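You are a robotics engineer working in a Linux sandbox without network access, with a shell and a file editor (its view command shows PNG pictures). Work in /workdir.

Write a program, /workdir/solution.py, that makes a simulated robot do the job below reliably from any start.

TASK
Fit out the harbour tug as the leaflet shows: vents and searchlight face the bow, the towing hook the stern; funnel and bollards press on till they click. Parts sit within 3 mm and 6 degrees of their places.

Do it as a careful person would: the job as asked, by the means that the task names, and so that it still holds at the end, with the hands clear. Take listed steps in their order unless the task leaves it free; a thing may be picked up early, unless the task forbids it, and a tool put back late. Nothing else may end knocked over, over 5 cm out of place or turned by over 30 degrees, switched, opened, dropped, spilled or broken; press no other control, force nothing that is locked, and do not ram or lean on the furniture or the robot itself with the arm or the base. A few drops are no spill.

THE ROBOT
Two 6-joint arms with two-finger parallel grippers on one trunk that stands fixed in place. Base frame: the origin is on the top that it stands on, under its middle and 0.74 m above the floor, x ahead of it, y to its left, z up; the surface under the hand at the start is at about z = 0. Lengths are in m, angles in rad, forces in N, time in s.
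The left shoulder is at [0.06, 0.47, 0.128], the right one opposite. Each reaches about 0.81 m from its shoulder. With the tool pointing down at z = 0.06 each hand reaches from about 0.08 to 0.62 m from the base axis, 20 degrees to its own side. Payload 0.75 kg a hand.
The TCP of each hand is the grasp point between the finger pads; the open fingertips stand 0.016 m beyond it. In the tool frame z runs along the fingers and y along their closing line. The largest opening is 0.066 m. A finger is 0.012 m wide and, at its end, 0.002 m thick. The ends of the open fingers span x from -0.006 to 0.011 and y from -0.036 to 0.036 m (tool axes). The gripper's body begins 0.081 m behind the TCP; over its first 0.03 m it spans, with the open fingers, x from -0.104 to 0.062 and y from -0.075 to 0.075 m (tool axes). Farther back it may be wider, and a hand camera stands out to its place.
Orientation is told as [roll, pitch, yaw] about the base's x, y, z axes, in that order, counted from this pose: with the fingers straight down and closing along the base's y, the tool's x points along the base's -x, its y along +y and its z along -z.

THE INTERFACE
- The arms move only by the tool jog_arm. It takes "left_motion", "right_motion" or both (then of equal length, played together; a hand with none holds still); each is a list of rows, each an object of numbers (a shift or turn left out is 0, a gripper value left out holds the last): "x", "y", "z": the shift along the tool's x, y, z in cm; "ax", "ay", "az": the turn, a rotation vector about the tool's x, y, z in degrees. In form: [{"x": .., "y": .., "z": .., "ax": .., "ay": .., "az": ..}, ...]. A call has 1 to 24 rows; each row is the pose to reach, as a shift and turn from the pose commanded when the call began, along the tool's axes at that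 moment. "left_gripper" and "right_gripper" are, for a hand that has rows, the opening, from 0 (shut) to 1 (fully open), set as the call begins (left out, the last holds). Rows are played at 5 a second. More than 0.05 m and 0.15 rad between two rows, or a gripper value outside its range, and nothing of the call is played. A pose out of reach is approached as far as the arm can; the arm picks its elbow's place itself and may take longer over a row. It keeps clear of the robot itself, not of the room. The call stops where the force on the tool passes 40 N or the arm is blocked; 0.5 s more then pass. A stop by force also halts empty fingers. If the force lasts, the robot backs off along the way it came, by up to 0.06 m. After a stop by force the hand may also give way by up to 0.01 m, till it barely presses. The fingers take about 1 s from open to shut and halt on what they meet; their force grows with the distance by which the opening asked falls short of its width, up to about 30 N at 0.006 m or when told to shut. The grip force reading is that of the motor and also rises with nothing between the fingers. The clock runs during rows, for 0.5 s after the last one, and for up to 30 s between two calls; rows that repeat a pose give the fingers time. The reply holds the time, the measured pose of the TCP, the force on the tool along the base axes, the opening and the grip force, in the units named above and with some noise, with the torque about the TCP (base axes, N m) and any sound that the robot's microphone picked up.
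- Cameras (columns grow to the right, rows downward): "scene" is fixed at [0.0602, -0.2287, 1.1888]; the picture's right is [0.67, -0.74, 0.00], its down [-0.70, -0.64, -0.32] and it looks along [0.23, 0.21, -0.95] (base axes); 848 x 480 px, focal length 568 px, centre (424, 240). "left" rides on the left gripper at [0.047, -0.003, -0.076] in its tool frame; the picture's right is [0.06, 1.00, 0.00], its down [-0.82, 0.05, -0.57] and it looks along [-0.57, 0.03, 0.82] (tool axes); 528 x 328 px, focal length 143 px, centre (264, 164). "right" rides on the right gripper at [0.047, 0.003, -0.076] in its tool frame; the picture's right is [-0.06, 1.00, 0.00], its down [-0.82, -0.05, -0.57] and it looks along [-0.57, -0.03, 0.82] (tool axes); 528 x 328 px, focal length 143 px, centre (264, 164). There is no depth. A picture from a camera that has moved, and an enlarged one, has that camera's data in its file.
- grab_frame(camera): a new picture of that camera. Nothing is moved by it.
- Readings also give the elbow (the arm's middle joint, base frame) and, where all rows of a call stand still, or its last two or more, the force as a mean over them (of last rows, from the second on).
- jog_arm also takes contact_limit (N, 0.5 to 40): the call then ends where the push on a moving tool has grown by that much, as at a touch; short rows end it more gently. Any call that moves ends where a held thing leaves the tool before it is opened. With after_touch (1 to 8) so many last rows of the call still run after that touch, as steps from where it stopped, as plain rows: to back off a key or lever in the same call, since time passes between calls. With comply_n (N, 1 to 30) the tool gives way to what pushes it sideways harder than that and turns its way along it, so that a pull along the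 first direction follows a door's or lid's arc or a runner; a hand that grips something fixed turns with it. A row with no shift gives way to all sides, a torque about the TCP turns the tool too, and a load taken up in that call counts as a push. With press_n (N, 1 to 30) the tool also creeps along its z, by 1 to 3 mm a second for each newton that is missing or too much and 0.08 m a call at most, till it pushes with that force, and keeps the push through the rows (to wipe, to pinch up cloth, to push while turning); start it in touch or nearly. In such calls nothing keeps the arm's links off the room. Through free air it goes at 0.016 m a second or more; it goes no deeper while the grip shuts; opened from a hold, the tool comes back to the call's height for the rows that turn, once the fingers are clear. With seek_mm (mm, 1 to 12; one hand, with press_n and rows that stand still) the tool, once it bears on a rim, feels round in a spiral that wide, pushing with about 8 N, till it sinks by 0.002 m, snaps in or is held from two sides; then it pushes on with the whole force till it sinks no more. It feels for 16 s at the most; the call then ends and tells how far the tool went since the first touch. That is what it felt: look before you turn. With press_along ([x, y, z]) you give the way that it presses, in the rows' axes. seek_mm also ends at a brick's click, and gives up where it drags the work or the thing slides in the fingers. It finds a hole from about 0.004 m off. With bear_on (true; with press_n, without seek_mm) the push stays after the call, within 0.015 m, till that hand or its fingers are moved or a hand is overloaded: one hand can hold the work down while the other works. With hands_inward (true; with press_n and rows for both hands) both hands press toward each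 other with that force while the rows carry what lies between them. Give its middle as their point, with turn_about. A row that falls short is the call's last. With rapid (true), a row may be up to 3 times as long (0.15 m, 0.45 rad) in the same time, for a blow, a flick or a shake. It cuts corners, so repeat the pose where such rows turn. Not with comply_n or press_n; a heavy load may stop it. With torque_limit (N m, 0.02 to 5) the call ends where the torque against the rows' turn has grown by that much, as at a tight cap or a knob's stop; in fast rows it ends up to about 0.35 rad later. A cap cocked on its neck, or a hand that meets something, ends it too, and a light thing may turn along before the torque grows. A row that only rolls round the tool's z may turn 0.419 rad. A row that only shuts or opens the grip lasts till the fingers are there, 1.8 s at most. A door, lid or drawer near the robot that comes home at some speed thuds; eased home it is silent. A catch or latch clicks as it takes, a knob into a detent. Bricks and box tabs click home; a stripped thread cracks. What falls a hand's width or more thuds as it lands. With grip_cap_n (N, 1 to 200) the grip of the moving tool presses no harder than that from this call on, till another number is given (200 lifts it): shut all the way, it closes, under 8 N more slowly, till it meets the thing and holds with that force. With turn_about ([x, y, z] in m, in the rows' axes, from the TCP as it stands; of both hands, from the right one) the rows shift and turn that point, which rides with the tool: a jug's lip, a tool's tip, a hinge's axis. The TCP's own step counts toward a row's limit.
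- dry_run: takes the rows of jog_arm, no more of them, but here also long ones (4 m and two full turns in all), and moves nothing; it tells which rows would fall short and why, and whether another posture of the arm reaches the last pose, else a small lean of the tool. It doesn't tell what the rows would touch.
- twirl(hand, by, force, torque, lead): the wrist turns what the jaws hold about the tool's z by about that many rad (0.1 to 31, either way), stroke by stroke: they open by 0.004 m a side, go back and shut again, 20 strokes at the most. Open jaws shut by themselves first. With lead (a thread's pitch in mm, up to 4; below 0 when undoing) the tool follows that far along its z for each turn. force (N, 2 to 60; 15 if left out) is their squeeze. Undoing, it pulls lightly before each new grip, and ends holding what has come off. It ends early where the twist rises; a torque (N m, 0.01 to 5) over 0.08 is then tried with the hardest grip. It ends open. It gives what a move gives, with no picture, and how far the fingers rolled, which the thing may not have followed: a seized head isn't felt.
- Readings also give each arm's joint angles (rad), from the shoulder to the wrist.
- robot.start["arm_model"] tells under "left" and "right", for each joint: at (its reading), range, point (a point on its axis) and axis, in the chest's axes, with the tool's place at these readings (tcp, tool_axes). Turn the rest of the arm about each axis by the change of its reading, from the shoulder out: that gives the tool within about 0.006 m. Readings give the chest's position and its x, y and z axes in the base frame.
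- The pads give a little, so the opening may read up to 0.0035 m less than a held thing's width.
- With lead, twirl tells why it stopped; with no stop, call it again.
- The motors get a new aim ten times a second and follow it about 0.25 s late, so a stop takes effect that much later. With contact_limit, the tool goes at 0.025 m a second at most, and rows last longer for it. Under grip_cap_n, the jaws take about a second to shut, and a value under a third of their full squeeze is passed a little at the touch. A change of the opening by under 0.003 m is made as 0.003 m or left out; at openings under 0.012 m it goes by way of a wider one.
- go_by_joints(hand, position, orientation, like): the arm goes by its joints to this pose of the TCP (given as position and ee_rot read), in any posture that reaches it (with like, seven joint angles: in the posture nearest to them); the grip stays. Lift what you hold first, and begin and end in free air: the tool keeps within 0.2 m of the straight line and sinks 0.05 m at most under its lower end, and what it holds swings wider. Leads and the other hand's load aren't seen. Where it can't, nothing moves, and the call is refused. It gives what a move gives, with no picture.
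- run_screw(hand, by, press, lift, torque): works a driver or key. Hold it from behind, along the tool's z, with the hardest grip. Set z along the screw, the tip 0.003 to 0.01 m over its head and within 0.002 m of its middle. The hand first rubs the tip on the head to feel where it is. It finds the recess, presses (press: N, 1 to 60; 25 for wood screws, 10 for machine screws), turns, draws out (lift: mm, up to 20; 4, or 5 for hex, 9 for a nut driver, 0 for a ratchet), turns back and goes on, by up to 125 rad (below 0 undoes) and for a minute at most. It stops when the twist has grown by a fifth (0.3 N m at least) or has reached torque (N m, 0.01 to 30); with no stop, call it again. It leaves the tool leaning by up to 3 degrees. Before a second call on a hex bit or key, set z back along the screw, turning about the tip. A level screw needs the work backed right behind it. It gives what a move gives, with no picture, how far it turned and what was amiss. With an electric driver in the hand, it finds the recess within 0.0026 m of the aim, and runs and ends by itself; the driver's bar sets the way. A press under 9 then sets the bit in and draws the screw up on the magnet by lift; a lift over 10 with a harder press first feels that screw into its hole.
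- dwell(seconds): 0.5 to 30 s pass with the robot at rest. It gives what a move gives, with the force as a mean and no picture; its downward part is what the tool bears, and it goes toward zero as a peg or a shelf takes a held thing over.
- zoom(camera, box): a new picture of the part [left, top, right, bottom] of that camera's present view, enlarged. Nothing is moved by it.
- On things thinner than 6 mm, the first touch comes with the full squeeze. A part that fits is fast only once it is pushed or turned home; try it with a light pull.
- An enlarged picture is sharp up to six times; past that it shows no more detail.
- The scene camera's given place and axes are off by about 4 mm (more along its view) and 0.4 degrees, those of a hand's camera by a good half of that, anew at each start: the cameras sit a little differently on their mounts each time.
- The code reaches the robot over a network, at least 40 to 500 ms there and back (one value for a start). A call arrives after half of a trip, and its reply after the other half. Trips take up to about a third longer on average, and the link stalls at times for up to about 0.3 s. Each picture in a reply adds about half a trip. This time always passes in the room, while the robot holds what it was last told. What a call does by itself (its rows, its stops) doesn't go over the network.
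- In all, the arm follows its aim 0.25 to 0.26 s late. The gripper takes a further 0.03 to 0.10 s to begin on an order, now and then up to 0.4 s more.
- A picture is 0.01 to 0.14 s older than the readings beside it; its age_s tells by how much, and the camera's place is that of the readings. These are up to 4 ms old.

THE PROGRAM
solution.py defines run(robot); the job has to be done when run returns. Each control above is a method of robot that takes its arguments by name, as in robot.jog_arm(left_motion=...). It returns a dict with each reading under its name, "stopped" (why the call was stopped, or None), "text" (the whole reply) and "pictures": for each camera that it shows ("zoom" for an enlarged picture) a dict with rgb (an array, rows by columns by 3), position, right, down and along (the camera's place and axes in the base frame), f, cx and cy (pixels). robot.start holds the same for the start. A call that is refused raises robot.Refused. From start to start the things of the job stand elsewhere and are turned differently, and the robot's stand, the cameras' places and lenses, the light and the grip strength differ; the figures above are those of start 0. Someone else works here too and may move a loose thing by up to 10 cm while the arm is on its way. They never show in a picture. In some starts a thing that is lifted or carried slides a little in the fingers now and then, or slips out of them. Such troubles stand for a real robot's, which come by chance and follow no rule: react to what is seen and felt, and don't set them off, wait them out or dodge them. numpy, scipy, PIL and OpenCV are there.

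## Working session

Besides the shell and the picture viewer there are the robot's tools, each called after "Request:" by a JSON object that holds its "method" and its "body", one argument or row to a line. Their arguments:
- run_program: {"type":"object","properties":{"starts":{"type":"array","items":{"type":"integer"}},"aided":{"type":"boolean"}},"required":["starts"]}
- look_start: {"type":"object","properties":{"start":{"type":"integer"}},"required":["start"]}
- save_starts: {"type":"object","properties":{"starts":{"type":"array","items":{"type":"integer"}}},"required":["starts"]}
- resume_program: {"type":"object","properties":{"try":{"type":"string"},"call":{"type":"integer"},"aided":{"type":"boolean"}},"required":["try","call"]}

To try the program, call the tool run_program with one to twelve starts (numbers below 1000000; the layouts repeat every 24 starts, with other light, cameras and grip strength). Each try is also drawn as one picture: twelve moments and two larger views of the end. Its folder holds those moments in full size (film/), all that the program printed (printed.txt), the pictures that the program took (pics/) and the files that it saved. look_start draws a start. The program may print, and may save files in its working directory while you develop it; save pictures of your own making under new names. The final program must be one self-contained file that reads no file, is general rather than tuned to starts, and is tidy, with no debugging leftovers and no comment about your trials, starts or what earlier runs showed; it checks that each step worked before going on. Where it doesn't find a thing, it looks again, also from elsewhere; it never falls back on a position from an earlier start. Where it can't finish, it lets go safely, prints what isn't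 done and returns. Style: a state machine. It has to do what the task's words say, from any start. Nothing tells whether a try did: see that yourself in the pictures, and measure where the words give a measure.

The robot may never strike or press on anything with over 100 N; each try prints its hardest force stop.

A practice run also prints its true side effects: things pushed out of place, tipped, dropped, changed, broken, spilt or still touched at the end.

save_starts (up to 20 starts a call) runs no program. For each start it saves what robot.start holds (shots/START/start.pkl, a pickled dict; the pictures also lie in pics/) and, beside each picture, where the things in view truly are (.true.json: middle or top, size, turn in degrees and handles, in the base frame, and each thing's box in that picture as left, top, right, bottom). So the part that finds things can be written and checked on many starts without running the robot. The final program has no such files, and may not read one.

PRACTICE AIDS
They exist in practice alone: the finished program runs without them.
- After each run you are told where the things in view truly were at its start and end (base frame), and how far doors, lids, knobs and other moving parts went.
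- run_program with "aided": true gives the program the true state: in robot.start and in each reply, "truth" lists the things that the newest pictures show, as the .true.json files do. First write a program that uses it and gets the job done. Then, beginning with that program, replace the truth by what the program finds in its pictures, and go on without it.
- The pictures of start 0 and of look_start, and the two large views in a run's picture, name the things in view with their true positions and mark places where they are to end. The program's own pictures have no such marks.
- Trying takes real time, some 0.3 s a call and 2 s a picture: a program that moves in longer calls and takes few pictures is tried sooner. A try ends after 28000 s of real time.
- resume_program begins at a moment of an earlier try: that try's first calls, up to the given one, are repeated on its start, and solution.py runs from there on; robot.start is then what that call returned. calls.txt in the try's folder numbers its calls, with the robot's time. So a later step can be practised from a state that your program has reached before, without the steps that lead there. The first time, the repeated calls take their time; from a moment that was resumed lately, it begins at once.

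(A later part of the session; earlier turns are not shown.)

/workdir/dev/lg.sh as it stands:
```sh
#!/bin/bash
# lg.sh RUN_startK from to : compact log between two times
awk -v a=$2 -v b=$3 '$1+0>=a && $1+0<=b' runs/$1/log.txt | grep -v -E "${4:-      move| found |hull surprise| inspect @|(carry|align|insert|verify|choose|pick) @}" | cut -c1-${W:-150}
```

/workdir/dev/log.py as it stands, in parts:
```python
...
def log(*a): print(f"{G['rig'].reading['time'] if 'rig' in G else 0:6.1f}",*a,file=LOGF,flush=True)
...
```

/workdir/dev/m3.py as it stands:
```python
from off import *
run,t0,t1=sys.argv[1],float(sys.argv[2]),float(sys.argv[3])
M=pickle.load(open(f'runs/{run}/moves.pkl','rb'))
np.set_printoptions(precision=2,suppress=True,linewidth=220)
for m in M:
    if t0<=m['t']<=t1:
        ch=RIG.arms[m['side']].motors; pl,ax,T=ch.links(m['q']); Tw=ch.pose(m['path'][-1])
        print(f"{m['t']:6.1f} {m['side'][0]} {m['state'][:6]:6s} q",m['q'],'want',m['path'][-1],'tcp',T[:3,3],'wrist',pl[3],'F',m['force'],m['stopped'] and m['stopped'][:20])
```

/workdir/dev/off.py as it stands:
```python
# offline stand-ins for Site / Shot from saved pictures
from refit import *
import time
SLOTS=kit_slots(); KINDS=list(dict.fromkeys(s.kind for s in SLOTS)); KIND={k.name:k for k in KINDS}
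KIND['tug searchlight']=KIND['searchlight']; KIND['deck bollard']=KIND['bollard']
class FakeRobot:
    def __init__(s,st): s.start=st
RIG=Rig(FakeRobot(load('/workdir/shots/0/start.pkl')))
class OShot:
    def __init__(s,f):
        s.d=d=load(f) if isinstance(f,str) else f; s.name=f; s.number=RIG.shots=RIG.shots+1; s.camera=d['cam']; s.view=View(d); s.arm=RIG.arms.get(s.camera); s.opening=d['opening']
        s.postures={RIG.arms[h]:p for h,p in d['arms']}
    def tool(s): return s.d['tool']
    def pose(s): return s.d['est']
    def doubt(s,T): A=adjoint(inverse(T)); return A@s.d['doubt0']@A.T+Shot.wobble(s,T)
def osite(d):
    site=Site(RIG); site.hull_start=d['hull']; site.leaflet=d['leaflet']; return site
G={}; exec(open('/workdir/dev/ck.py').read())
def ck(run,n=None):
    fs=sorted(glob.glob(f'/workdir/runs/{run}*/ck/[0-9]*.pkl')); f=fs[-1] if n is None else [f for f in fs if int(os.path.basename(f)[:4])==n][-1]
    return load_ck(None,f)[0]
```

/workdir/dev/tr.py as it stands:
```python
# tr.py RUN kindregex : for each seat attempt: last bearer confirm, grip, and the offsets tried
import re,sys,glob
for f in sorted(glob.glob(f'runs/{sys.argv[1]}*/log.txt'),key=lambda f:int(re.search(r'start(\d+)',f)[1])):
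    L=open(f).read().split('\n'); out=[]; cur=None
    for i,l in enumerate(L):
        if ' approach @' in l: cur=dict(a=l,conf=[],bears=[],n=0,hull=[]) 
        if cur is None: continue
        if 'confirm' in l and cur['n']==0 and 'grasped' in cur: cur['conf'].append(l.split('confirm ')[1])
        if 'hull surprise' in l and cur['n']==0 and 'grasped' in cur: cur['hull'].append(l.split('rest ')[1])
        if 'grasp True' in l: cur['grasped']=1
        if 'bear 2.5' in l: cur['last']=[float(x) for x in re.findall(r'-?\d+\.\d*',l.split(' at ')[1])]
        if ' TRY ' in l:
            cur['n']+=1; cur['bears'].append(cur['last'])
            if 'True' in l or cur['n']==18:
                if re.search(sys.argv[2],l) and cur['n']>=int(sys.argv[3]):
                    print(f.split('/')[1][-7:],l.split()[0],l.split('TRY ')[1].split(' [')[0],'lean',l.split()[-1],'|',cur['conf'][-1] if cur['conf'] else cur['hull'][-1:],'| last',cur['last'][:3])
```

```bash
cd /workdir; python3 dev/tr.py 024 "bollard|post|lifeboat|mast|battery" 3 | cut -c1-150; F=" found |      move|(carry|align|insert|verify|choose|pick|inspect|plan_move) @|TRY.*False"; grep -n "approach.*towing" runs/024_start10/log.txt | cut -c1-150; grep -n "approach.*lifeboat" runs/024_start11/log.txt runs/024_start8/log.txt| cut -c1-150
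```

```text
_start1 1452.3 mast True 3 lean 0 | ['[ 0.1 -0.1  0.2 -0.1 -0.  -0.1]'] | last [0.2, -0.6, 1.1]
_start4 504.1 bollard True 5 lean 48 | ['[ 0.1  0.   0.1  0.  -0.  -0.1]'] | last [0.4, -0.4, 1.3]
_start4 707.3 bollard False 18 lean 65 | ['[ 0.2  0.1 -0.1 -0.  -0.  -0. ]'] | last [-0.2, -0.0, 8.2]
_start4 810.0 bollard False 18 lean 69 | ['[-0.1 -0.3  0.2  0.  -0.  -0.1]'] | last [-0.3, 1.6, 8.3]
_start4 916.8 bollard False 18 lean 69 | ['[-0.1 -0.   0.  -0.  -0.  -0. ]'] | last [-0.2, 3.2, 7.4]
_start4 1022.8 bollard False 18 lean 69 | ['[-0.1  0.  -0.1  0.   0.  -0. ]'] | last [0.7, 1.0, 7.8]
_start4 1129.3 bollard False 18 lean 76 | ['[-0.  -0.2  0.   0.   0.  -0.1]'] | last [-1.4, 0.0, 8.5]
_start4 1228.8 bollard True 4 lean 54 | ['[0.  0.4 0.2 0.1 0.  0.2]'] | last [0.2, 0.2, 3.0]
_start4 1264.6 bollard True 7 lean 51 | ['[0.  0.4 0.2 0.1 0.  0.2]'] | last [-0.0, 0.1, 1.0]
_start4 1399.3 bollard False 18 lean 77 | ['[-0.   0.  -0.1 -0.   0.   0. ]'] | last [-0.0, 1.1, 8.9]
_start5 628.9 bollard True 15 lean 56 | ['[ 0.2  0.2 -0.1  0.   0.1  0. ]'] | last [-0.1, -0.3, 0.3]
_start8 715.4 bollard True 3 lean 39 | ['[-0.2  0.2 -0.   0.   0.  -0. ]'] | last [0.3, 0.1, 0.4]
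_start8 921.5 lifeboat True 3 lean 8 | ['[-0.4  0.4 -0.2  0.1  0.   0. ]'] | last [-0.3, -0.3, 0.4]
_start8 956.4 towing post True 3 lean 1 | ['[ 0.1  0.1  0.3  0.  -0.   0. ]'] | last [-0.6, 0.2, -1.2]
start10 903.8 towing post False 18 lean 28 | ['[-0.1  0.1  0.3  0.   0.  -0. ]'] | last [1.0, -3.7, 6.3]
start11 563.1 lifeboat True 10 lean 10 | ['[ 0.1 -0.3  0.  -0.1 -0.   0. ]'] | last [-3.0, -0.8, 1.9]
588: 776.3 approach @468 towing post left w14 [15d o6 c1.8 sk0|15d o14 c1.1] seat [379. 132.  16.]
770: 917.8 approach @588 towing post left w14 [0d o14 c0.0 sk0|0d o14 c0.0] seat [370. 300.  15.]
runs/024_start11/log.txt:478: 496.4 approach @391 lifeboat left w25 [11d o14 c2.3 sk11|0d o14 c0.0] seat [423.  -0.  13.]
runs/024_start8/log.txt:765: 811.0 approach @631 lifeboat left w25 [0d o14 c0.0 sk0|0d o14 c0.0] seat [474. 303.  14.]
runs/024_start8/log.txt:883: 891.1 approach @715 lifeboat left w25 [0d o14 c0.0 sk0|0d o14 c0.0] seat [470. 340.  13.]
```

```bash
cd /workdir; F=" found |      move|(carry|align|insert|verify|choose|pick|inspect|plan_move) @|TRY.*False"; W=110 dev/lg.sh 024_start10 776 835 "$F"; echo;  W=110 dev/lg.sh 024_start11 496 545 "$F"; echo; W=110 dev/lg.sh 024_start8 811 850 "$F"
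```

```text
 776.3    #167 hull surprise [-0.2  0.1 -0.7  0.1  0.   0. ] rest [-0.1  0.1 -0.6  0.1  0.   0. ]
 776.3    #168 seated True lifeboat sup0.94 n302 tint0.94 sh1.00 s273 [-0.4  0.3  0.2 -0.2 -0.1 -0. ]
 776.3 approach @468 towing post left w14 [15d o6 c1.8 sk0|15d o14 c1.1] seat [379. 132.  16.]
 782.6    #169 confirm towing post sup0.76 n83 tint0.84 sh1.00 s60 [ 0.5  0.1  0.2 -0.   0.4 -1.3]
 789.7    grasp True towing post w 12.9 of 14.0
 793.9    #170 grip sup0.71 n106 tint0.56 sh1.00 s35 [ -1.5   0.2   3.2   0.2 -11.1  -0. ] w 12.9
 795.8    #171 grip sup0.73 n103 tint0.61 sh1.00 s35 [ 0.  -0.  -0.  -0.1  0.1 -0. ] w 12.9
 795.8    #172 hull surprise [-0.2  0.2  0.4  0.1  0.  -0. ] rest [-0.1  0.1  0.3  0.   0.  -0. ]
 802.1    bear 2.5 left 4.0 at [ 0.2  0.4  6.4 -0.1 -0.3  0.1]
 803.5    #173 grip sup0.74 n102 tint0.60 sh1.00 s35 [-0.  -0.  -0.1 -0.2  0.1  0.2] w 12.9
 806.6    bear 2.5 left 3.6 at [-0.3 -1.7  5.9 -0.4 -0.2  0. ]
 807.9    #174 grip sup0.75 n99 tint0.57 sh1.00 s34 [ 0.1 -0.1 -0.5 -0.2 -0.1  0.2] w 12.9
 813.2    bear 2.5 left 4.3 at [-0.8 -0.5  6.7 -0.3 -0.1 -0.1]
 814.5    #175 grip sup0.74 n100 tint0.61 sh1.00 s35 [-0.   0.   0.3 -0.  -0.1 -0.1] w 12.9
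 818.8    bear 2.5 left 3.8 at [ 1.7 -1.4  6.1 -0.2 -0.4 -0.4]
 820.0    #176 grip sup0.71 n101 tint0.59 sh1.00 s33 [-0.   0.   0.   0.3 -0.1 -0. ] w 12.9
 823.3    bear 2.5 left 3.9 at [ 0.1 -0.8  6.2 -0.4 -0.1 -0.1]
 824.6    #177 grip sup0.71 n101 tint0.59 sh1.00 s32 [-0.  -0.   0.   0.1  0.   0. ] w 12.9
 827.6    bear 2.5 left 3.6 at [-0.7  0.2  6.  -0.1 -0.4  0.2]
 828.9    #178 grip sup0.69 n103 tint0.60 sh1.00 s33 [ 0.  -0.  -0.1 -0.1  0.   0. ] w 12.9
 832.0    #179 grip sup0.70 n101 tint0.61 sh1.00 s33 [-0.   0.   0.  -0.  -0.2 -0.1] w 12.9
 832.0    #180 hull surprise [ 0.2 -0.2 -0.1 -0.  -0.  -0. ] rest [ 0.2 -0.1 -0.1 -0.  -0.  -0. ]

 496.4    #149 hull surprise [-0.2 -0.2 -0.1  0.   0.  -0. ] rest [-0.1 -0.1 -0.1 -0.   0.  -0. ]
 496.4    #150 seated True anchor winch sup0.70 n335 tint0.45 sh0.99 s92 [-0.1 -0.  -0.4  0.1 -0.   0.2]
 496.4 approach @391 lifeboat left w25 [11d o14 c2.3 sk11|0d o14 c0.0] seat [423.  -0.  13.]
 504.0    #151 confirm lifeboat sup0.95 n224 tint0.44 sh1.00 s195 [ 0.9 -0.2  0.1 -0.1  0.   0. ]
 510.4    grasp True lifeboat w 22.6 of 25.3
 515.3    #152 grip sup0.73 n236 tint0.26 sh0.97 s76 [-0.9  0.5 -1.4 -0.6 -1.3 -1. ] w 22.6
 515.3    #153 hull surprise [ 0.3 -0.4  0.1 -0.1 -0.   0. ] rest [ 0.1 -0.3  0.  -0.1 -0.   0. ]
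 519.0    bear 2.5 left 4.7 at [ 2.6 -0.6  7.1 -0.5 -0.3  0. ]
 520.0    #154 grip sup0.79 n237 tint0.26 sh0.97 s87 [-0.1  0.2 -0.4 -0.3 -1.4 -0.2] w 22.4
 522.6    bear 2.5 left 5.1 at [ 0.7 -1.   7.6 -0.4 -0.3 -0.2]
 523.5    #155 grip sup0.80 n238 tint0.27 sh0.97 s93 [-0.1 -0.   0.  -0.4 -1.2  0.1] w 22.4
 525.7    bear 2.5 left 5.1 at [ 0.3 -1.   7.6 -0.6 -0.3  0.1]
 526.6    #156 grip sup0.83 n240 tint0.29 sh0.97 s101 [-0.1  0.  -0.  -0.3 -1.7  0.1] w 22.4
 534.1    #157 grip sup0.72 n237 tint0.33 sh0.97 s83 [-0.   0.  -0.  -0.3 -0.1  0. ] w 22.4
 534.1    #158 hull surprise [-0.3  0.4 -0.   0.   0.   0. ] rest [-0.2  0.3  0.   0.   0.   0. ]
 537.4    bear 2.5 left 5.4 at [ 0.4  0.7  7.7 -0.3 -0.3 -0.1]
 538.4    #159 grip sup0.77 n237 tint0.32 sh0.97 s91 [-0.   0.1 -0.2 -0.3 -0.8  0.1] w 22.4
 540.5    bear 2.5 left 5.3 at [-0.1 -0.6  7.7 -0.6 -0.5 -0.1]
 541.5    #160 grip sup0.79 n236 tint0.31 sh0.97 s96 [ 0.  -0.  -0.  -0.3 -0.8  0. ] w 22.4
 543.5    bear 2.5 left 5.1 at [-0.5 -0.   7.5 -0.3 -0.3 -0.1]
 544.5    #161 grip sup0.78 n237 tint0.32 sh0.97 s94 [ 0.   0.  -0.1 -0.3 -0.5  0. ] w 22.4

 811.0    #217 hull surprise [ 0.   0.2 -0.2  0.1 -0.  -0. ] rest [ 0.   0.2 -0.2  0.  -0.  -0. ]
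 811.0    #218 seated True anchor winch sup0.70 n392 tint0.59 sh1.00 s124 [-0.1 -0.8  0.1 -0.6 -0.8  0.2]
 811.0 approach @631 lifeboat left w25 [0d o14 c0.0 sk0|0d o14 c0.0] seat [474. 303.  14.]
 818.0    #219 confirm lifeboat sup0.97 n223 tint0.92 sh1.00 s274 [ 1.7 -1.   0.  -0.1  0.  -0.2]
 824.9    grasp True lifeboat w 23.0 of 25.3
 828.5    #220 grip sup0.74 n236 tint0.39 sh0.96 s94 [ 0.1 -0.   0.4  0.4  0.7 -0.3] w 23.0
 828.5    #221 hull surprise [-0.6  0.4 -0.4  0.1  0.1 -0. ] rest [-0.4  0.4 -0.3  0.1  0.1 -0. ]
 833.2    bear 2.5 left 3.8 at [ 3.2 -1.7  6.2 -0.6 -0.7 -0.2]
 834.3    #222 grip sup0.73 n232 tint0.29 sh0.96 s76 [-0.8  0.3 -0.8 -0.7 -2.4 -1.7] w 22.4
 837.6    bear 2.5 left 4.2 at [ 1.6 -2.8  6.6 -0.3 -0.2 -0.3]
 838.7    #223 grip sup0.78 n236 tint0.29 sh0.96 s88 [-0.2  0.   0.1 -0.5 -3.  -0. ] w 22.4
 842.0    bear 2.5 left 4.5 at [-0.4 -1.5  6.9 -0.5 -0.4 -0.1]
 843.0    #224 grip sup0.76 n243 tint0.34 sh0.96 s92 [ 0.7  0.  -0.3 -0.4 -4.4  0.4] w 22.4
 845.0    #225 grip sup0.73 n237 tint0.35 sh0.96 s87 [-0.2  0.   0.5 -0.4 -1.1  0.2] w 22.4
 845.0    #226 hull surprise [ 0.6  0.2 -0.1  0.1 -0.1  0.1] rest [ 0.5  0.1 -0.1  0.1 -0.1  0.1]
 849.7    bear 2.5 left 3.3 at [ 0.6 -2.   5.7 -0.3 -0.1 -0.2]
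```

```bash
cd /workdir; cat dev/show.py | head -40; W=110 dev/lg.sh 024_start11 515 524 " found |TRY"; W=110 dev/lg.sh 024_start8 828 839 " found |TRY"; O=1 C=3 python3 dev/show.py 024_start10 169 170 171 173 179 180
```

```text
# show.py run n n n ... [-o]: pictures with overlay of believed things
from off import *
run=sys.argv[1]; ims=[]; W=int(os.environ.get('W',528))
for n in sys.argv[2:]:
    f=glob.glob(f'runs/{run}*/d/{int(n):03d}_*.pkl')[0]; d=load(f); v=View(d,d['est'])
    items=[(KIND[t[0]].model,t[1] if t[4] is None else d['tool']@t[4]) for t in d['things'] if t[5] and (t[4] is None or d['tool'] is not None)] if os.environ.get('O') else []
    im=overlay(v,items,1,6) if items else v.rgb[...,::-1].copy()
    cv2.putText(im,os.path.basename(f)[:-4],(3,14),0,.5,(0,255,255),1); ims.append(im)
sheet(ims,'t1.png',min(len(ims),int(os.environ.get('C',3))),W)
 515.3 align @401
 515.3    #152 grip sup0.73 n236 tint0.26 sh0.97 s76 [-0.9  0.5 -1.4 -0.6 -1.3 -1. ] w 22.6
 515.3    #153 hull surprise [ 0.3 -0.4  0.1 -0.1 -0.   0. ] rest [ 0.1 -0.3  0.  -0.1 -0.   0. ]
 515.3 insert @403
 516.9       move [-0.8 -1.4 -0.  -0.1  0.1  0.2]  
 517.9       move [ 0.2  0.  -1.2 -0.   0.2  0. ]  
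 519.0       move [ 2.4 -0.4  4.7 -0.5 -0.3  0. ] push 2 [2.7, -3.0, 17.6]
 519.0    bear 2.5 left 4.7 at [ 2.6 -0.6  7.1 -0.5 -0.3  0. ]
 520.0       move [-0.1  0.   0.9 -0.  -0.1  0.1]  
 520.0    #154 grip sup0.79 n237 tint0.26 sh0.97 s87 [-0.1  0.2 -0.4 -0.3 -1.4 -0.2] w 22.4
 520.0 insert @408
 520.9       move [-0.4 -0.6  1.1 -0.1  0.   0.2]  
 521.6       move [-0.3  0.4 -1.3 -0.  -0.1  0.2]  
 522.6       move [ 0.6 -0.8  5.1 -0.4 -0.3 -0.2] push 2 [0.4, -0.7, 16.2]
 522.6    bear 2.5 left 5.1 at [ 0.7 -1.   7.6 -0.4 -0.3 -0.2]
 523.5       move [-0.8  0.3  1.5 -0.   0.1  0. ]  
 523.5    #155 grip sup0.80 n238 tint0.27 sh0.97 s93 [-0.1 -0.   0.  -0.4 -1.2  0.1] w 22.4
 523.5 insert @413
 828.5 align @642
 828.5    #220 grip sup0.74 n236 tint0.39 sh0.96 s94 [ 0.1 -0.   0.4  0.4  0.7 -0.3] w 23.0
 828.5    #221 hull surprise [-0.6  0.4 -0.4  0.1  0.1 -0. ] rest [-0.4  0.4 -0.3  0.1  0.1 -0. ]
 828.5 insert @644
 830.3       move [-0.8 -0.5  0.4 -0.1 -0.1 -0.3]  
 831.1       move [-1.2 -1.7  0.1  0.2  0.2 -0.1]  
 832.0       move [-1.7 -1.2  0.4  0.1  0.1 -0.2]  
 833.2       move [ 2.8 -1.4  3.8 -0.6 -0.7 -0.2] push 2 [0.0, 0.0, 13.4]
 833.2    bear 2.5 left 3.8 at [ 3.2 -1.7  6.2 -0.6 -0.7 -0.2]
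 834.3       move [ 0.3 -1.  -0.9  0.2  0.   0.1]  
 834.3    #222 grip sup0.73 n232 tint0.29 sh0.96 s76 [-0.8  0.3 -0.8 -0.7 -2.4 -1.7] w 22.4
 834.3 insert @650
 835.4       move [-0.2 -1.2 -0.6  0.1 -0.3 -0.2]  
 836.4       move [-0.5 -0.4 -0.6 -0.  -0.2 -0.2]  
 837.6       move [ 1.5 -2.6  4.2 -0.3 -0.2 -0.3] push 2 [-9.1, 7.1, 13.5]
 837.6    bear 2.5 left 4.2 at [ 1.6 -2.8  6.6 -0.3 -0.2 -0.3]
 838.7       move [ 1.8 -1.6  1.4 -0.1 -0.1 -0.2]  
 838.7    #223 grip sup0.78 n236 tint0.29 sh0.96 s88 [-0.2  0.   0.1 -0.5 -3.  -0. ] w 22.4
 838.7 insert @655
```

View /workdir/t1.png

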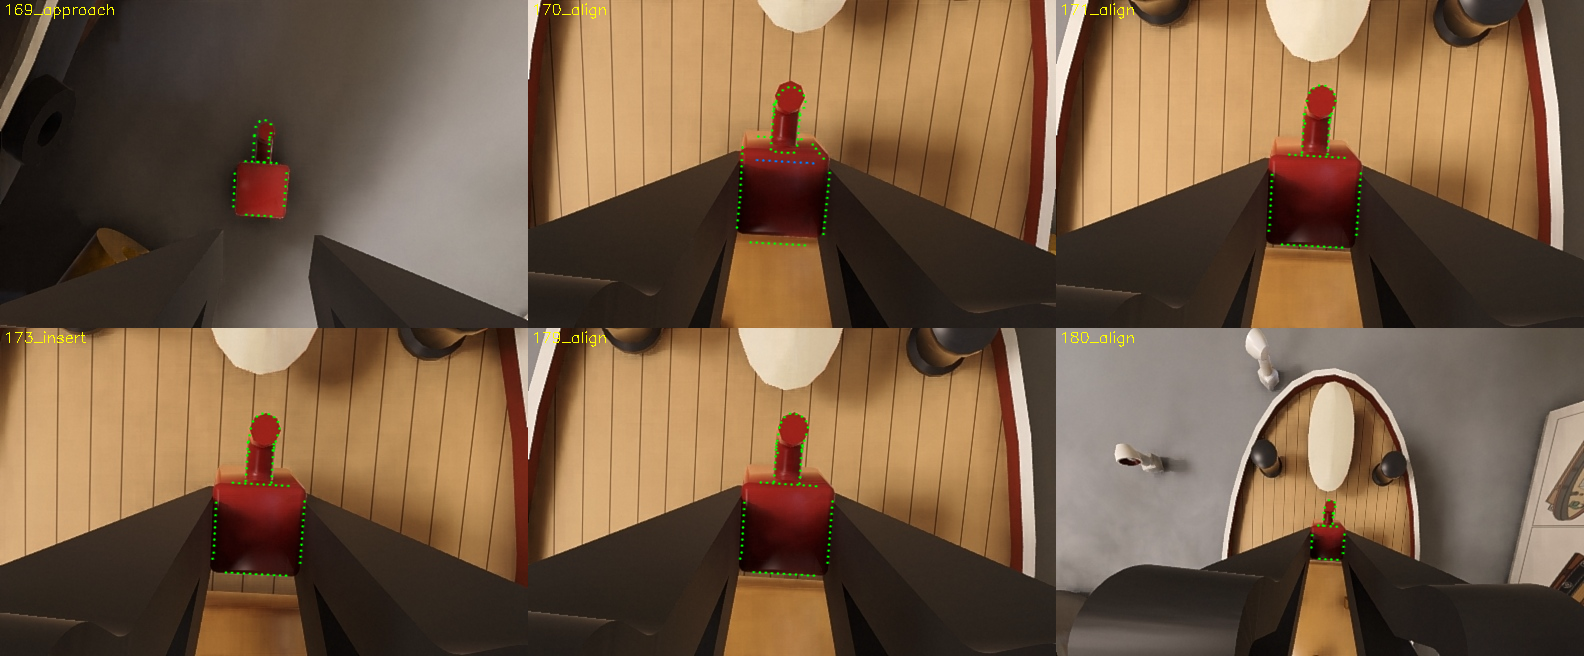

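```bash
cd /workdir; cat > dev/gr.py <<'EOF'
# gr.py RUN : first grip fit after each grasp, by kind
import re,sys,glob,collections,numpy as np
R=collections.defaultdict(list)
for f in sorted(glob.glob(f'runs/{sys.argv[1]}*/log.txt')):
    k=None
    for l in open(f):
        if 'approach @' in l: a=re.search(r' (w\d+) \[(\d+)d.*sk(\d+)',l).groups()
        m=re.search(r'grasp True (.*) w ',l)
        if m: k=m[1]
        if ' grip sup' in l and k:
            v=[float(x) for x in re.findall(r'-?\d+\.\d*',l.split('[')[1].split(']')[0])]; R[k].append((v,f.split('/')[1][9:],l.split()[1],a,l.split()[3])); k=None
np.set_printoptions(precision=1,suppress=True)
for k,r in R.items():
    V=np.array([x[0] for x in r]); print(k,len(r),'med',np.median(V,0),'mad',np.median(np.abs(V-np.median(V,0)),0))
    for x in r:
        if np.abs(x[0][:3]).max()>2 or np.abs(x[0][3:]).max()>4: print('     ',*x)
EOF
python3 dev/gr.py 024
```

```text
drive motor 12 med [ 0.   0.  -0.3  0.  -0.1 -0.1] mad [0.3 0.1 0.3 0.5 0.2 0.2]
ballast weight 12 med [ 0.1 -0.1 -0.9 -0.2 -0.3 -0.1] mad [0.2 0.1 0.9 0.4 0.8 0.2]
      [0.1, 0.1, -2.6, 0.4, 0.1, -0.1] 10 #76 ('w26', '8', '0') sup0.72
      [-0.6, -0.1, -4.4, 1.0, -1.0, 0.6] 5 #73 ('w26', '0', '0') sup0.74
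      [0.6, -0.1, -2.8, -0.8, -1.2, 0.5] 8 #74 ('w26', '1', '0') sup0.76
battery pack 14 med [-0.3 -0.1 -0.1  0.1  0.2  0.1] mad [0.4 0.1 0.6 0.2 0.7 0.1]
      [-0.0, -0.2, -2.8, -0.1, 0.2, 0.7] 2 #96 ('w19', '15', '0') sup0.84
      [6.8, 0.0, 0.9, 1.0, -2.4, -0.2] 8 #112 ('w19', '60', '0') sup0.93
radio receiver 15 med [-0.2  0.  -0.3 -0.1 -0.4  0. ] mad [0.4 0.1 0.5 0.4 0.8 0.1]
      [3.4, -0.1, -1.4, -0.6, 2.6, -2.2] 1 #91 ('w28', '32', '23') sup0.81
engine casing 12 med [-0.2  0.   0.2 -0.1 -0.2  0.1] mad [0.1 0.1 0.6 0.2 0.2 0.1]
      [0.1, -0.1, 2.3, 0.4, 0.0, -0.2] 6 #97 ('w58', '0', '0') sup0.65
deckhouse 12 med [-0.2  0.   0.2  0.1 -0.2  0. ] mad [0.2 0.1 0.2 0.3 0.1 0.1]
      [-1.8, -0.0, 2.4, 0.1, 0.0, 0.1] 0 #156 ('w58', '23', '0') sup0.83
      [0.4, -0.2, 0.0, -9.5, -0.2, -0.1] 2 #122 ('w58', '18', '11') sup0.81
      [0.1, 0.1, 0.2, -9.5, -0.0, 0.1] 8 #165 ('w58', '11', '11') sup0.82
bollard 85 med [ 0.1  0.  -0.3  0.   0.1  0. ] mad [0.4 0.1 0.5 0.1 0.3 0.3]
      [0.9, 0.0, -2.4, -1.1, -0.1, -0.7] 10 #127 ('w22', '8', '0') sup0.69
      [-0.5, 0.1, -3.4, -0.0, -0.3, -0.5] 11 #128 ('w12', '0', '0') sup0.86
      [0.2, -0.3, -2.6, 0.1, 0.5, -0.1] 2 #152 ('w12', '8', '0') sup0.71
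      [-1.1, 0.2, 1.1, 0.1, 7.1, -0.4] 4 #354 ('w12', '22', '0') sup0.78
anchor winch 10 med [ 0.1  0.1 -0.5  0.  -0.2  0.2] mad [0.4 0.1 0.2 0.3 1.  0.1]
      [0.1, -0.1, -0.3, -0.1, -4.6, -0.1] 1 #161 ('w22', '7', '0') sup0.59
lifeboat 10 med [-0.2  0.   0.1  0.1  0.5 -0.1] mad [0.2 0.  0.3 0.2 0.2 0.2]
towing post 11 med [-0.1  0.   0.1 -0.1  0.2  0. ] mad [0.4 0.1 0.5 0.  0.3 0.2]
      [0.7, -0.3, 3.1, 1.0, 7.7, 0.8] 1 #173 ('w14', '23', '30') sup0.70
      [-1.5, 0.2, 3.2, 0.2, -11.1, -0.0] 10 #170 ('w14', '15', '0') sup0.71
cowl vent 17 med [-0.1  0.  -0.1 -0.1 -0.2  0. ] mad [0.5 0.1 0.6 0.1 0.2 0.1]
      [-0.6, 0.0, -2.1, 0.0, -0.2, 0.0] 2 #586 ('w13', '0', '0') sup0.74
funnel 14 med [ 0.5  0.  -0.2 -0.2  0.2  0.1] mad [0.5 0.1 0.6 0.3 0.2 0.1]
      [3.8, -0.1, -3.9, 0.3, 6.6, -0.9] 1 #199 ('w32', '15', '20') sup0.84
      [2.7, -0.1, 5.7, 0.6, 0.2, -0.3] 6 #181 ('w32', '33', '0') sup0.82
wheelhouse 8 med [0.1 0.  0.5 0.1 0.  0.1] mad [0.7 0.1 0.9 0.1 0.5 0.1]
      [-4.1, -0.2, 12.0, 1.3, 2.0, 0.2] 0 #266 ('w46', '7', '0') sup0.61
      [0.7, -0.0, 9.3, -0.1, -2.5, 0.3] 6 #190 ('w46', '0', '0') sup0.67
wheelhouse roof 10 med [-0.1  0.  -0.4 -0.2  0.1 -0.2] mad [0.5 0.1 0.5 0.1 0.3 0.1]
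searchlight 8 med [-0.1  0.  -0.4  0.1 -0.   0.2] mad [0.2 0.1 0.5 0.2 1.1 0.2]
mast 10 med [ 0.2  0.1 -0.9 -0.1 -0.2 -0.2] mad [0.3 0.1 0.3 0.4 0.3 1.2]
      [-3.4, 0.8, -2.1, 3.5, -2.6, -5.1] 0 #319 ('w6', '37', '0') sup0.55
      [0.3, 0.2, -1.5, -2.5, -0.5, 4.9] 7 #240 ('w6', '23', '0') sup0.56
```

```bash
cd /workdir; F="      move|hull surprise|bear|(carry|align|insert|verify|choose|pick) @"; W=140 dev/lg.sh 024_start9 440 700 "$F" | head -70
```

```text
 440.4 plan_move @314
 440.4 approach @314 bollard right w12 [52d o15 c3.4 sk0|37d o10 c2.6] seat [ 210. -140.    7.]
 449.4    #129 confirm bollard sup0.77 n132 tint0.73 sh1.00 s76 [ 0.6 -0.5  0.3  0.   0.1 -0.4]
 454.8    grasp True bollard w 13.5 of 12.0
 461.1    #130 grip sup0.74 n144 tint0.57 sh0.97 s38 [0.4 0.1 0.4 0.3 0.3 0.3] w 13.5
 465.3    #132 grip sup0.67 n117 tint0.54 sh0.97 s26 [ 0.1 -0.  -0.5  0.1  0.3  0.1] w 13.5
 465.3    TRY bollard True 1 [ 0.2  0.3  0.5 -0.1  0.  -0.1] rise 0.5 lean 37
 467.3    TEXT heard: snap
 468.4    click True bollard insert
 472.1    #134 seated True bollard sup0.68 n172 tint0.48 sh1.00 s39 [-0.  -0.2  0.1  0.2  0.   0.2]
 472.1 plan_move @336
 472.1 approach @336 bollard left w22 [23d o10 c13.9 sk30|7d o14 c0.2] stage [463.  30.   6.]
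 485.5    #135 confirm bollard sup0.72 n160 tint0.43 sh1.00 s52 [ 0.4  0.1 -0.   0.1 -0.  -0.3]
 485.5 plan_move @340
 485.5 approach @340 bollard left w12 [40d o14 c13.4 sk23|38d o15 c2.1] stage [464.  30.   6.]
 492.4    #136 confirm bollard sup0.54 n106 tint0.38 sh0.82 s19 [ 0.2 -2.7  1.5 -0.3  0.   0.3]
 492.4 look_about @342
 492.4 EVENT look_about bollard
 492.4 search_deck @345
 492.4 survey @345
 498.6    #143 found bollard [464.  31.   7.] up0.0 sh0.16 False
 498.6 inspect @356
 507.0    #151 found bollard [465.  29.   8.] up0.0 sh1.00 True
 507.0 inspect @359
 507.0 plan_move @359
 507.0 approach @359 bollard left w12 [7d o14 c0.2 sk0|8d o14 c0.2] stage [247.  43.   8.]
 515.6    #152 confirm bollard sup0.84 n152 tint0.81 sh1.00 s95 [ 0.8  2.8 -0.9  0.  -0.1  0.6]
 520.9    grasp True bollard w 13.2 of 12.0
 525.2    #153 grip sup0.87 n220 tint0.43 sh0.99 s60 [ 0.   0.2 -1.   0.1 -0.4  1. ] w 13.2
 525.2 set_down @369
 531.8 plan_move @374
 531.8 approach @374 bollard left w12 [52d o14 c3.4 sk0|37d o10 c2.7] seat [ 70. 140.   7.]
 541.3    #155 confirm bollard sup0.78 n121 tint0.63 sh1.00 s72 [-0.5 -2.5 -0.6 -0.1 -0.1  0.3]
 546.6    grasp True bollard w 13.2 of 12.0
 555.6    #156 grip sup0.80 n140 tint0.60 sh0.93 s43 [-0.7 -0.2  0.   0.7  0.3  0.4] w 13.2
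 561.2    TEXT heard: snap
 561.2    #158 grip sup0.70 n110 tint0.58 sh0.94 s27 [ 1.3  0.1 -1.7 -0.3 -0.2 -0.2] w 13.2
 561.2    TRY bollard True 1 [-0.1 -0.2 -0.8  0.1 -0.2 -0. ] rise -0.8 lean 37
 565.2    #160 seated True bollard sup0.86 n121 tint0.56 sh1.00 s41 [-0.4 -0.3 -0.6  0.1 -0.1 -0.2]
 565.2 plan_move @396
 565.2 approach @396 bollard left w12 [32d o14 c11.7 sk23|30d o16 c1.6] stage [465.  29.   8.]
 570.9    #161 confirm bollard sup0.67 n132 tint0.57 sh1.00 s53 [-0.8  0.9 -0.1  0.3 -0.1  0.8]
 570.9 plan_move @398
 570.9 approach @398 cowl vent left w9 [8d o9 c1.9 sk0|8d o17 c0.1] stage [495.  77.  20.]
 576.9    #162 confirm cowl vent sup0.72 n143 tint0.61 sh1.00 s72 [ 1.5  0.6  2.1 -0.2 -0.2 -0.6]
 583.6    grasp True cowl vent w 11.5 of 9.4
 589.4    #163 grip sup0.60 n148 tint0.67 sh0.93 s32 [-0.5 -0.3  0.   0.1 -0.3 -0.2] w 11.5
 589.4 set_down @409
 595.9 plan_move @414
 595.9 approach @414 bollard left w12 [39d o8 c10.1 sk11|38d o15 c2.2] stage [464.  30.   8.]
 602.0    #165 confirm bollard sup0.68 n18 tint0.13 sh0.04 s3 [ 1.1  0.3 -0.   0.  -0.  -1.4]
 602.0 look_about @416
 602.0 EVENT look_about bollard
 602.0 search_deck @419
 602.0 survey @419
 608.1    #173 found bollard [464.  31.   7.] up0.0 sh0.16 False
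 608.1 inspect @430
 616.5    #180 found bollard [465.  30.   8.] up-0.0 sh1.00 True
 616.5 inspect @433
 616.5 plan_move @433
 616.5 approach @433 bollard left w12 [32d o11 c10.9 sk23|30d o16 c1.6] stage [465.  30.   8.]
 624.4    #181 confirm bollard sup0.67 n165 tint0.59 sh1.00 s68 [ 0.5  0.  -0.7  0.1 -0.  -0.3]
 624.4 approach @435 bollard left w12 [32d o11 c8.9 sk23|30d o16 c1.6] stage [465.  30.   7.]
 625.7    #182 confirm bollard sup0.64 n106 tint0.55 sh0.91 s38 [-0.   0.7 -0.9  0.1  0.  -0.5]
 625.7 plan_move @437
 625.7 approach @437 bollard left w12 [40d o11 c9.7 sk20|38d o15 c2.2] stage [465.  31.   6.]
 635.4    #183 confirm bollard sup0.78 n145 tint0.49 sh1.00 s61 [-1.7 -1.   1.4 -0.1 -0.   1.1]
 635.4 plan_move @440
 635.4 approach @440 bollard left w12 [39d o8 c10.9 sk11|38d o15 c2.2] stage [463.  30.   7.]
 645.5    #184 confirm bollard sup0.73 n53 tint0.32 sh0.29 s17 [ 1.6  0.6 -0.2  0.1 -0.  -0.5]
```

```bash
cd /workdir; F="      move|hull surprise|bear|(carry|align|insert|verify|choose|pick|inspect|plan_move) @"; W=140 dev/lg.sh 024_start9 646 900 "$F" | tail -14; O=1 C=4 W=400 python3 dev/show.py 024_start9 135 136 150 151 161 165 183 184
```

```text
 660.2 approach @460 bollard left w12 [32d o11 c10.6 sk23|30d o16 c1.6] stage [465.  29.   8.]
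 668.7    #200 confirm bollard sup0.64 n130 tint0.58 sh1.00 s50 [-0.5  1.3 -1.3  0.3 -0.   0.2]
 668.7 approach @462 bollard left w12 [32d o11 c9.1 sk23|30d o16 c1.6] stage [465.  31.   7.]
 670.0    #201 confirm bollard sup0.67 n105 tint0.57 sh0.88 s42 [ 0.4 -0.3 -0.2  0.1 -0.  -0.6]
 670.0 approach @464 bollard left w12 [40d o11 c10.0 sk20|38d o15 c2.2] stage [465.  30.   6.]
 680.1    #202 confirm bollard sup0.78 n142 tint0.53 sh1.00 s63 [-1.4 -0.6  1.3 -0.2  0.   1.1]
 680.1 approach @467 bollard left w12 [39d o8 c10.3 sk11|38d o15 c2.2] stage [464.  30.   8.]
 690.6    #203 confirm bollard sup0.69 n61 tint0.49 sh0.40 s22 [ 1.4  0.8 -0.3  0.1 -0.  -0.7]
 690.6 approach @470 bollard left w12 [47d o14 c9.6 sk20|45d o15 c2.8] stage [465.  30.   7.]
 700.9    #204 confirm bollard sup0.78 n136 tint0.45 sh1.00 s54 [-1.  -0.6  0.2 -0.   0.   1. ]
 700.9 give_up @473
 700.9 EVENT give_up 
 700.9 finish @473
 706.5 report @474
```

View /workdir/t1.png

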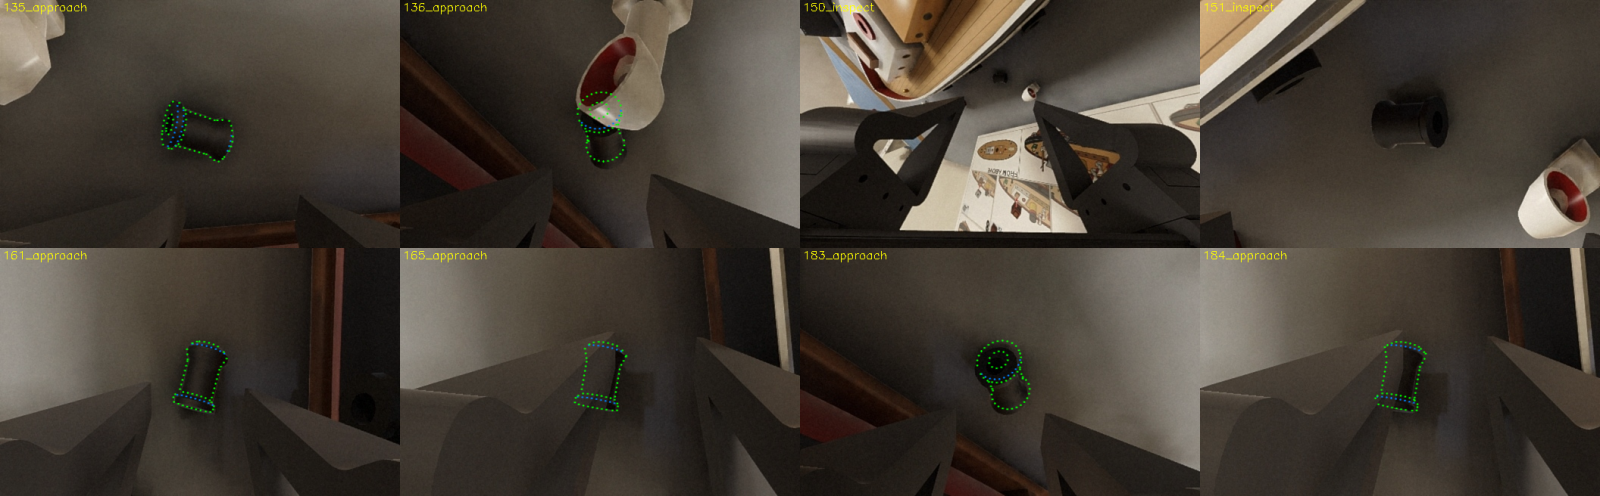

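```bash
cd /workdir; cat > dev/hard.py <<'EOF'
import re,sys,glob
for f in sorted(glob.glob(f'runs/{sys.argv[1]}*/log.txt')):
    last=None
    for l in open(f):
        if 'approach @' in l: last=l
        if 'grasp ' in l and last:
            c=float(re.search(r' c(\d+\.\d)',last)[1])
            if c>float(sys.argv[2]) or 'False' in l: print(f.split('/')[1][9:],re.sub(r'approach @\d+ ','',last.strip()),'->',l.split('grasp')[1].strip().split()[0],l.split(' w ')[-1].strip())
EOF
python3 dev/hard.py 024 4.5; grep -n "def lifeboat" -A12 src/d_things.py
```

```text
1 265.6 radio receiver left w28 [32d o18 c5.6 side sk23|30d o14 c0.9] stage [287. 101.  11.] -> False 32.8 of 28.0
1 299.1 radio receiver left w28 [32d o19 c5.6 side sk23|30d o14 c0.9] stage [287.  99.  11.] -> True 27.3 of 28.0
1 830.5 towing post right w14 [23d o19 c7.7 sk30|8d o14 c0.1] stage [494. -16.  15.] -> True 12.8 of 14.0
2 149.8 ballast weight left w26 [0d o14 c0.0 sk0|0d o14 c0.0] seat [132. -12.  11.] -> False 0.0 of 26.0
2 303.9 deckhouse left w58 [18d o8 c5.4 side sk11|15d o8 c0.3] seat [499.  10.  25.] -> True 58.9 of 58.0
2 415.0 bollard right w12 [45d o14 c5.4 sk0|45d o6 c3.5] seat [273. -63.   8.] -> True 13.3 of 12.0
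3 467.6 bollard right w12 [37d o15 c4.8 side sk0|38d o15 c2.1] stage [ 326. -153.    6.] -> True 13.2 of 12.0
4 1143.2 bollard right w12 [45d o6 c7.9 sk0|82d o9 c11.8] seat [130. -80.   7.] -> False 0.0 of 12.0
6 713.8 towing post left w14 [27d o11 c6.8 sk22|15d o14 c0.5] seat [ 238. -124.   14.] -> True 13.0 of 14.0
7 491.0 bollard right w12 [40d o6 c6.8 sk0|53d o9 c3.3] seat [413.  39.   7.] -> True 13.3 of 12.0
8 491.6 deckhouse right w58 [11d o8 c4.6 side sk11|0d o8 c0.0] seat [487. -58.  26.] -> True 59.4 of 58.0
8 719.6 bollard left w12 [17d o22 c6.4 sk20|8d o14 c0.2] stage [458.  40.   7.] -> True 11.2 of 12.0
153:def lifeboat(length=56, width=25.3, chock=36, chock_width=18, keel=11, keel_length=45, keel_width=19, bilge=15.3,
154-             bilge_length=52.2, bilge_width=24.2, sheer=22, ridge=26, ridge_length=36, ridge_width=4, fullness=0.8):
155-    def lofted(*rings):
156-        a = np.arange(24) * np.pi / 12
157-        x, y = np.cos(a) / 2, np.sign(np.sin(a)) * np.abs(np.sin(a)) ** fullness / 2
158-        return [np.c_[x * long, y * wide, np.full(24, z)] for z, long, wide in rings]
159-    gunwale = (sheer, length, width)
160-    return Model([block(chock, chock_width, 0, keel, "brown", 0.8),
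161-                  Solid(lofted((keel, keel_length, keel_width), (bilge, bilge_length, bilge_width), gunwale), "rust", crease=0),
162-                  Solid(lofted(gunwale, (ridge, ridge_length, ridge_width)), "cream", crease=0)])
163-
164-
165-def funnel(diameter=32, band=34, band_top=46, height=62, bore=14.6):
```

```bash
cd /workdir; F="      move|hull surprise|bear|(carry|align|insert|verify|choose|pick|inspect|plan_move|recover) @"; W=140 dev/lg.sh 024_start11 585 700 "$F" | uniq -f1 -c | head -20; W=140 dev/lg.sh 024_start2 470 530 "$F";  cat runs/024_start2/events.txt | cut -c1-120
```

```text
      1  588.8    #171 grip sup0.78 n122 tint0.29 sh1.00 s31 [ 0.2  0.1  0.1 -0.1  0.5 -0.2] w 12.8
      1  594.7    #173 grip sup0.81 n105 tint0.21 sh0.94 s26 [-0.4 -0.2  0.3  0.3 -0.1 -0.4] w 12.8
      1  594.7    TRY towing post True 1 [ 0.4  0.3 -0.5  0.1 -0.3  0.4] rise -0.5 lean 0
      1  598.3    #175 seated True towing post sup0.81 n157 tint0.78 sh1.00 s72 [-0.1 -0.4 -0.4 -0.4 -0.4 -0.2]
      1  598.3 approach @489 cowl vent right w9 [8d o17 c0.2 sk0|8d o17 c0.1] seat [198.  30.  21.]
      1  607.0    #176 confirm cowl vent sup0.77 n164 tint0.77 sh1.00 s98 [ 0.1  0.2 -0.5 -0.1  0.   0.2]
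      1  611.6    grasp True cowl vent w 11.9 of 9.4
     47  612.8 EVENT TROUBLE carry cowl vent there is no place to leave the part
      1  685.5 report @543
 471.2    grasp True bollard w 12.5 of 12.0
 473.6    #152 grip sup0.71 n195 tint0.81 sh0.98 s63 [ 0.2 -0.3 -2.6  0.1  0.5 -0.1] w 12.5
 473.6 set_down @362
 479.6 approach @367 bollard left w12 [52d o14 c3.4 sk0|38d o10 c2.7] seat [110. 100.   7.]
 485.1    #154 confirm bollard sup0.80 n134 tint0.81 sh1.00 s84 [-0.6 -0.5 -0.2  0.1  0.2 -0.5]
 490.0    grasp True bollard w 13.3 of 12.0
 496.7    #155 grip sup0.84 n133 tint0.66 sh0.96 s45 [-0.8  0.1  0.2 -0.7  0.  -0.6] w 13.3
 502.2    TEXT heard: snap
 502.2    #157 grip sup0.74 n113 tint0.63 sh0.97 s31 [ 1.7  0.1 -1.9 -0.1  0.1 -0. ] w 13.3
 502.2    TRY bollard True 1 [ 0.9 -0.3 -0.6 -0.1  0.1  0. ] rise -0.6 lean 37
 506.1    TEXT heard: pop
 506.1 EVENT    #159 seated False bollard sup0.35 n135 tint0.75 sh0.91 s18 [-4.1 -0.7  4.1 -0.4  0.   0.9]
 508.7 EVENT    #161 seated False bollard sup0.25 n196 tint0.00 sh0.97 s-31 [ 1.1  2.4  2.6  2.  -1.1  1. ]
 511.9 EVENT    #163 seated False bollard sup0.24 n163 tint0.00 sh1.00 s-27 [ 2.3 -0.7  1.6 -5.1 -0.6 -0.1]
 511.9 mend @394
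 511.9 EVENT mend bollard
 511.9 look_about @394
 511.9 EVENT look_about bollard
 511.9 search_deck @401
 518.6    #172 found bollard [410. 219. 110.] up1.0 sh1.00 True
 518.6 search_deck @404
 518.6 approach @404 bollard left w12 [7d o14 c0.1 sk0|0d o14 c0.2] seat [410. 219. 110.]
 520.5    #173 confirm bollard sup0.51 n107 tint0.25 sh1.00 s7 [-0.5  4.5 -0.3 -6.2  1.5 -1. ]
 520.5 look_about @406
 520.5 EVENT look_about bollard
 520.5 search_deck @408
 522.4    #177 found bollard [410. 219. 110.] up1.0 sh1.00 True
 522.4 search_deck @411
 522.4 approach @411 bollard left w12 [6d o14 c0.1 sk0|0d o14 c0.2] seat [410. 219. 110.]
 525.1    #178 confirm bollard sup0.50 n112 tint0.22 sh1.00 s6 [-0.7  4.2 -0.7 -4.9  1.6 -1. ]
 525.1 look_about @413
 525.1 EVENT look_about bollard
 525.1 search_deck @416
 527.2    #183 found bollard [411. 219. 110.] up1.0 sh1.00 True
 527.2 search_deck @419
 527.2 approach @419 bollard left w12 [7d o14 c0.1 sk0|0d o14 c0.2] seat [411. 219. 110.]
 529.8    #184 confirm bollard sup0.52 n104 tint0.25 sh1.00 s8 [-0.6  4.6 -0.7 -6.6  2.2 -0.9]
 529.8 look_about @421
 529.8 EVENT look_about bollard
 529.8 search_deck @423
162s    grasp False ballast weight w 0.0 of 26.0
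166s look_about ballast weight
506s    #159 seated False bollard sup0.35 n135 tint0.75 sh0.91 s18 [-4.1 -0.7  4.1 -0.4  0.   0.9]
509s    #161 seated False bollard sup0.25 n196 tint0.00 sh0.97 s-31 [ 1.1  2.4  2.6  2.  -1.1  1. ]
512s    #163 seated False bollard sup0.24 n163 tint0.00 sh1.00 s-27 [ 2.3 -0.7  1.6 -5.1 -0.6 -0.1]
512s mend bollard
512s look_about bollard
520s look_about bollard
525s look_about bollard
530s look_about bollard
534s look_about bollard
901s look_about bollard
1016s thud in inspect bollard
```

```bash
cd /workdir; W=140 dev/lg.sh 024_start2 496 507 " found "; python3 dev/m3.py 024_start2 501 507 | cut -c1-200; O=1 C=4 W=400 python3 dev/show.py 024_start2 155 157 158 159 161 163 172 173
```

```text
 496.7 align @375
 496.7    #155 grip sup0.84 n133 tint0.66 sh0.96 s45 [-0.8  0.1  0.2 -0.7  0.  -0.6] w 13.3
 496.7    #156 hull surprise [-0.9  0.3 -0.2  0.   0.1  0.1] rest [-0.5  0.2 -0.1  0.   0.1  0.1]
 496.7 insert @377
 498.2       move [ 1.2 -1.2  0.2  0.3 -0.1  0.3]  
 499.1       move [ 1.4  0.3 -0.6  0.1 -0.   0.2]  
 499.8       move [-0.1  1.7  0.3 -0.  -0.   0.1]  
 501.0       move [ 0.9  0.3 -1.9 -0.1 -0.1  0.1] push 2 [4.8, -1.7, 10.8]
 501.0    bear 2.5 left -1.9 at [ 0.9  0.3  0.5 -0.1 -0.1  0.1]
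 502.2    TEXT heard: snap
 502.2       move [ 0.2 -0.7 -3.1 -0.1 -0.  -0.1] push 13 [3.0, -0.8, 25.6]
 502.2    bear 13.0 left -3.1 at [ 1.1 -0.4 -3.1 -0.2 -0.1  0.1]
 502.2    #157 grip sup0.74 n113 tint0.63 sh0.97 s31 [ 1.7  0.1 -1.9 -0.1  0.1 -0. ] w 13.3
 502.2    TRY bollard True 1 [ 0.9 -0.3 -0.6 -0.1  0.1  0. ] rise -0.6 lean 37
 503.5       move [ 0.1 -0.1 -0.3 -0.  -0.   0.2] push -0 [4.7, -2.0, 1.5]
 506.1    TEXT heard: pop
 506.1       move [ 0.6 -0.  -0.4  0.1  0.1  0. ]  
 506.1 verify @386
 506.1    #158 hull surprise [ 0.5 -0.  -0.  -0.  -0.1 -0. ] rest [ 0.4 -0.  -0.  -0.  -0.  -0. ]
 506.1 EVENT    #159 seated False bollard sup0.35 n135 tint0.75 sh0.91 s18 [-4.1 -0.7  4.1 -0.4  0.   0.9]
 506.1 verify @388
 501.0 l insert q [0.48 0.44 1.54 0.47 1.67 0.76] want [0.48 0.43 1.54 0.47 1.68 0.76] tcp [0.34 0.22 0.1 ] wrist [0.46 0.26 0.26] F [4.8, -1.7, 10.8] None
 502.2 l insert q [0.48 0.44 1.54 0.47 1.66 0.76] want [0.48 0.44 1.54 0.47 1.67 0.76] tcp [0.34 0.22 0.1 ] wrist [0.46 0.26 0.25] F [3.0, -0.8, 25.6] None
 503.5 l insert q [0.48 0.44 1.54 0.47 1.66 0.76] want [0.48 0.44 1.54 0.47 1.66 0.76] tcp [0.34 0.22 0.1 ] wrist [0.46 0.26 0.25] F [4.7, -2.0, 1.5] None
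 506.1 l insert q [0.48 0.39 1.46 0.49 1.77 0.81] want [0.48 0.39 1.47 0.49 1.77 0.81] tcp [0.35 0.22 0.14] wrist [0.47 0.26 0.3 ] F [0.9, -1.2, -6.0] None
```

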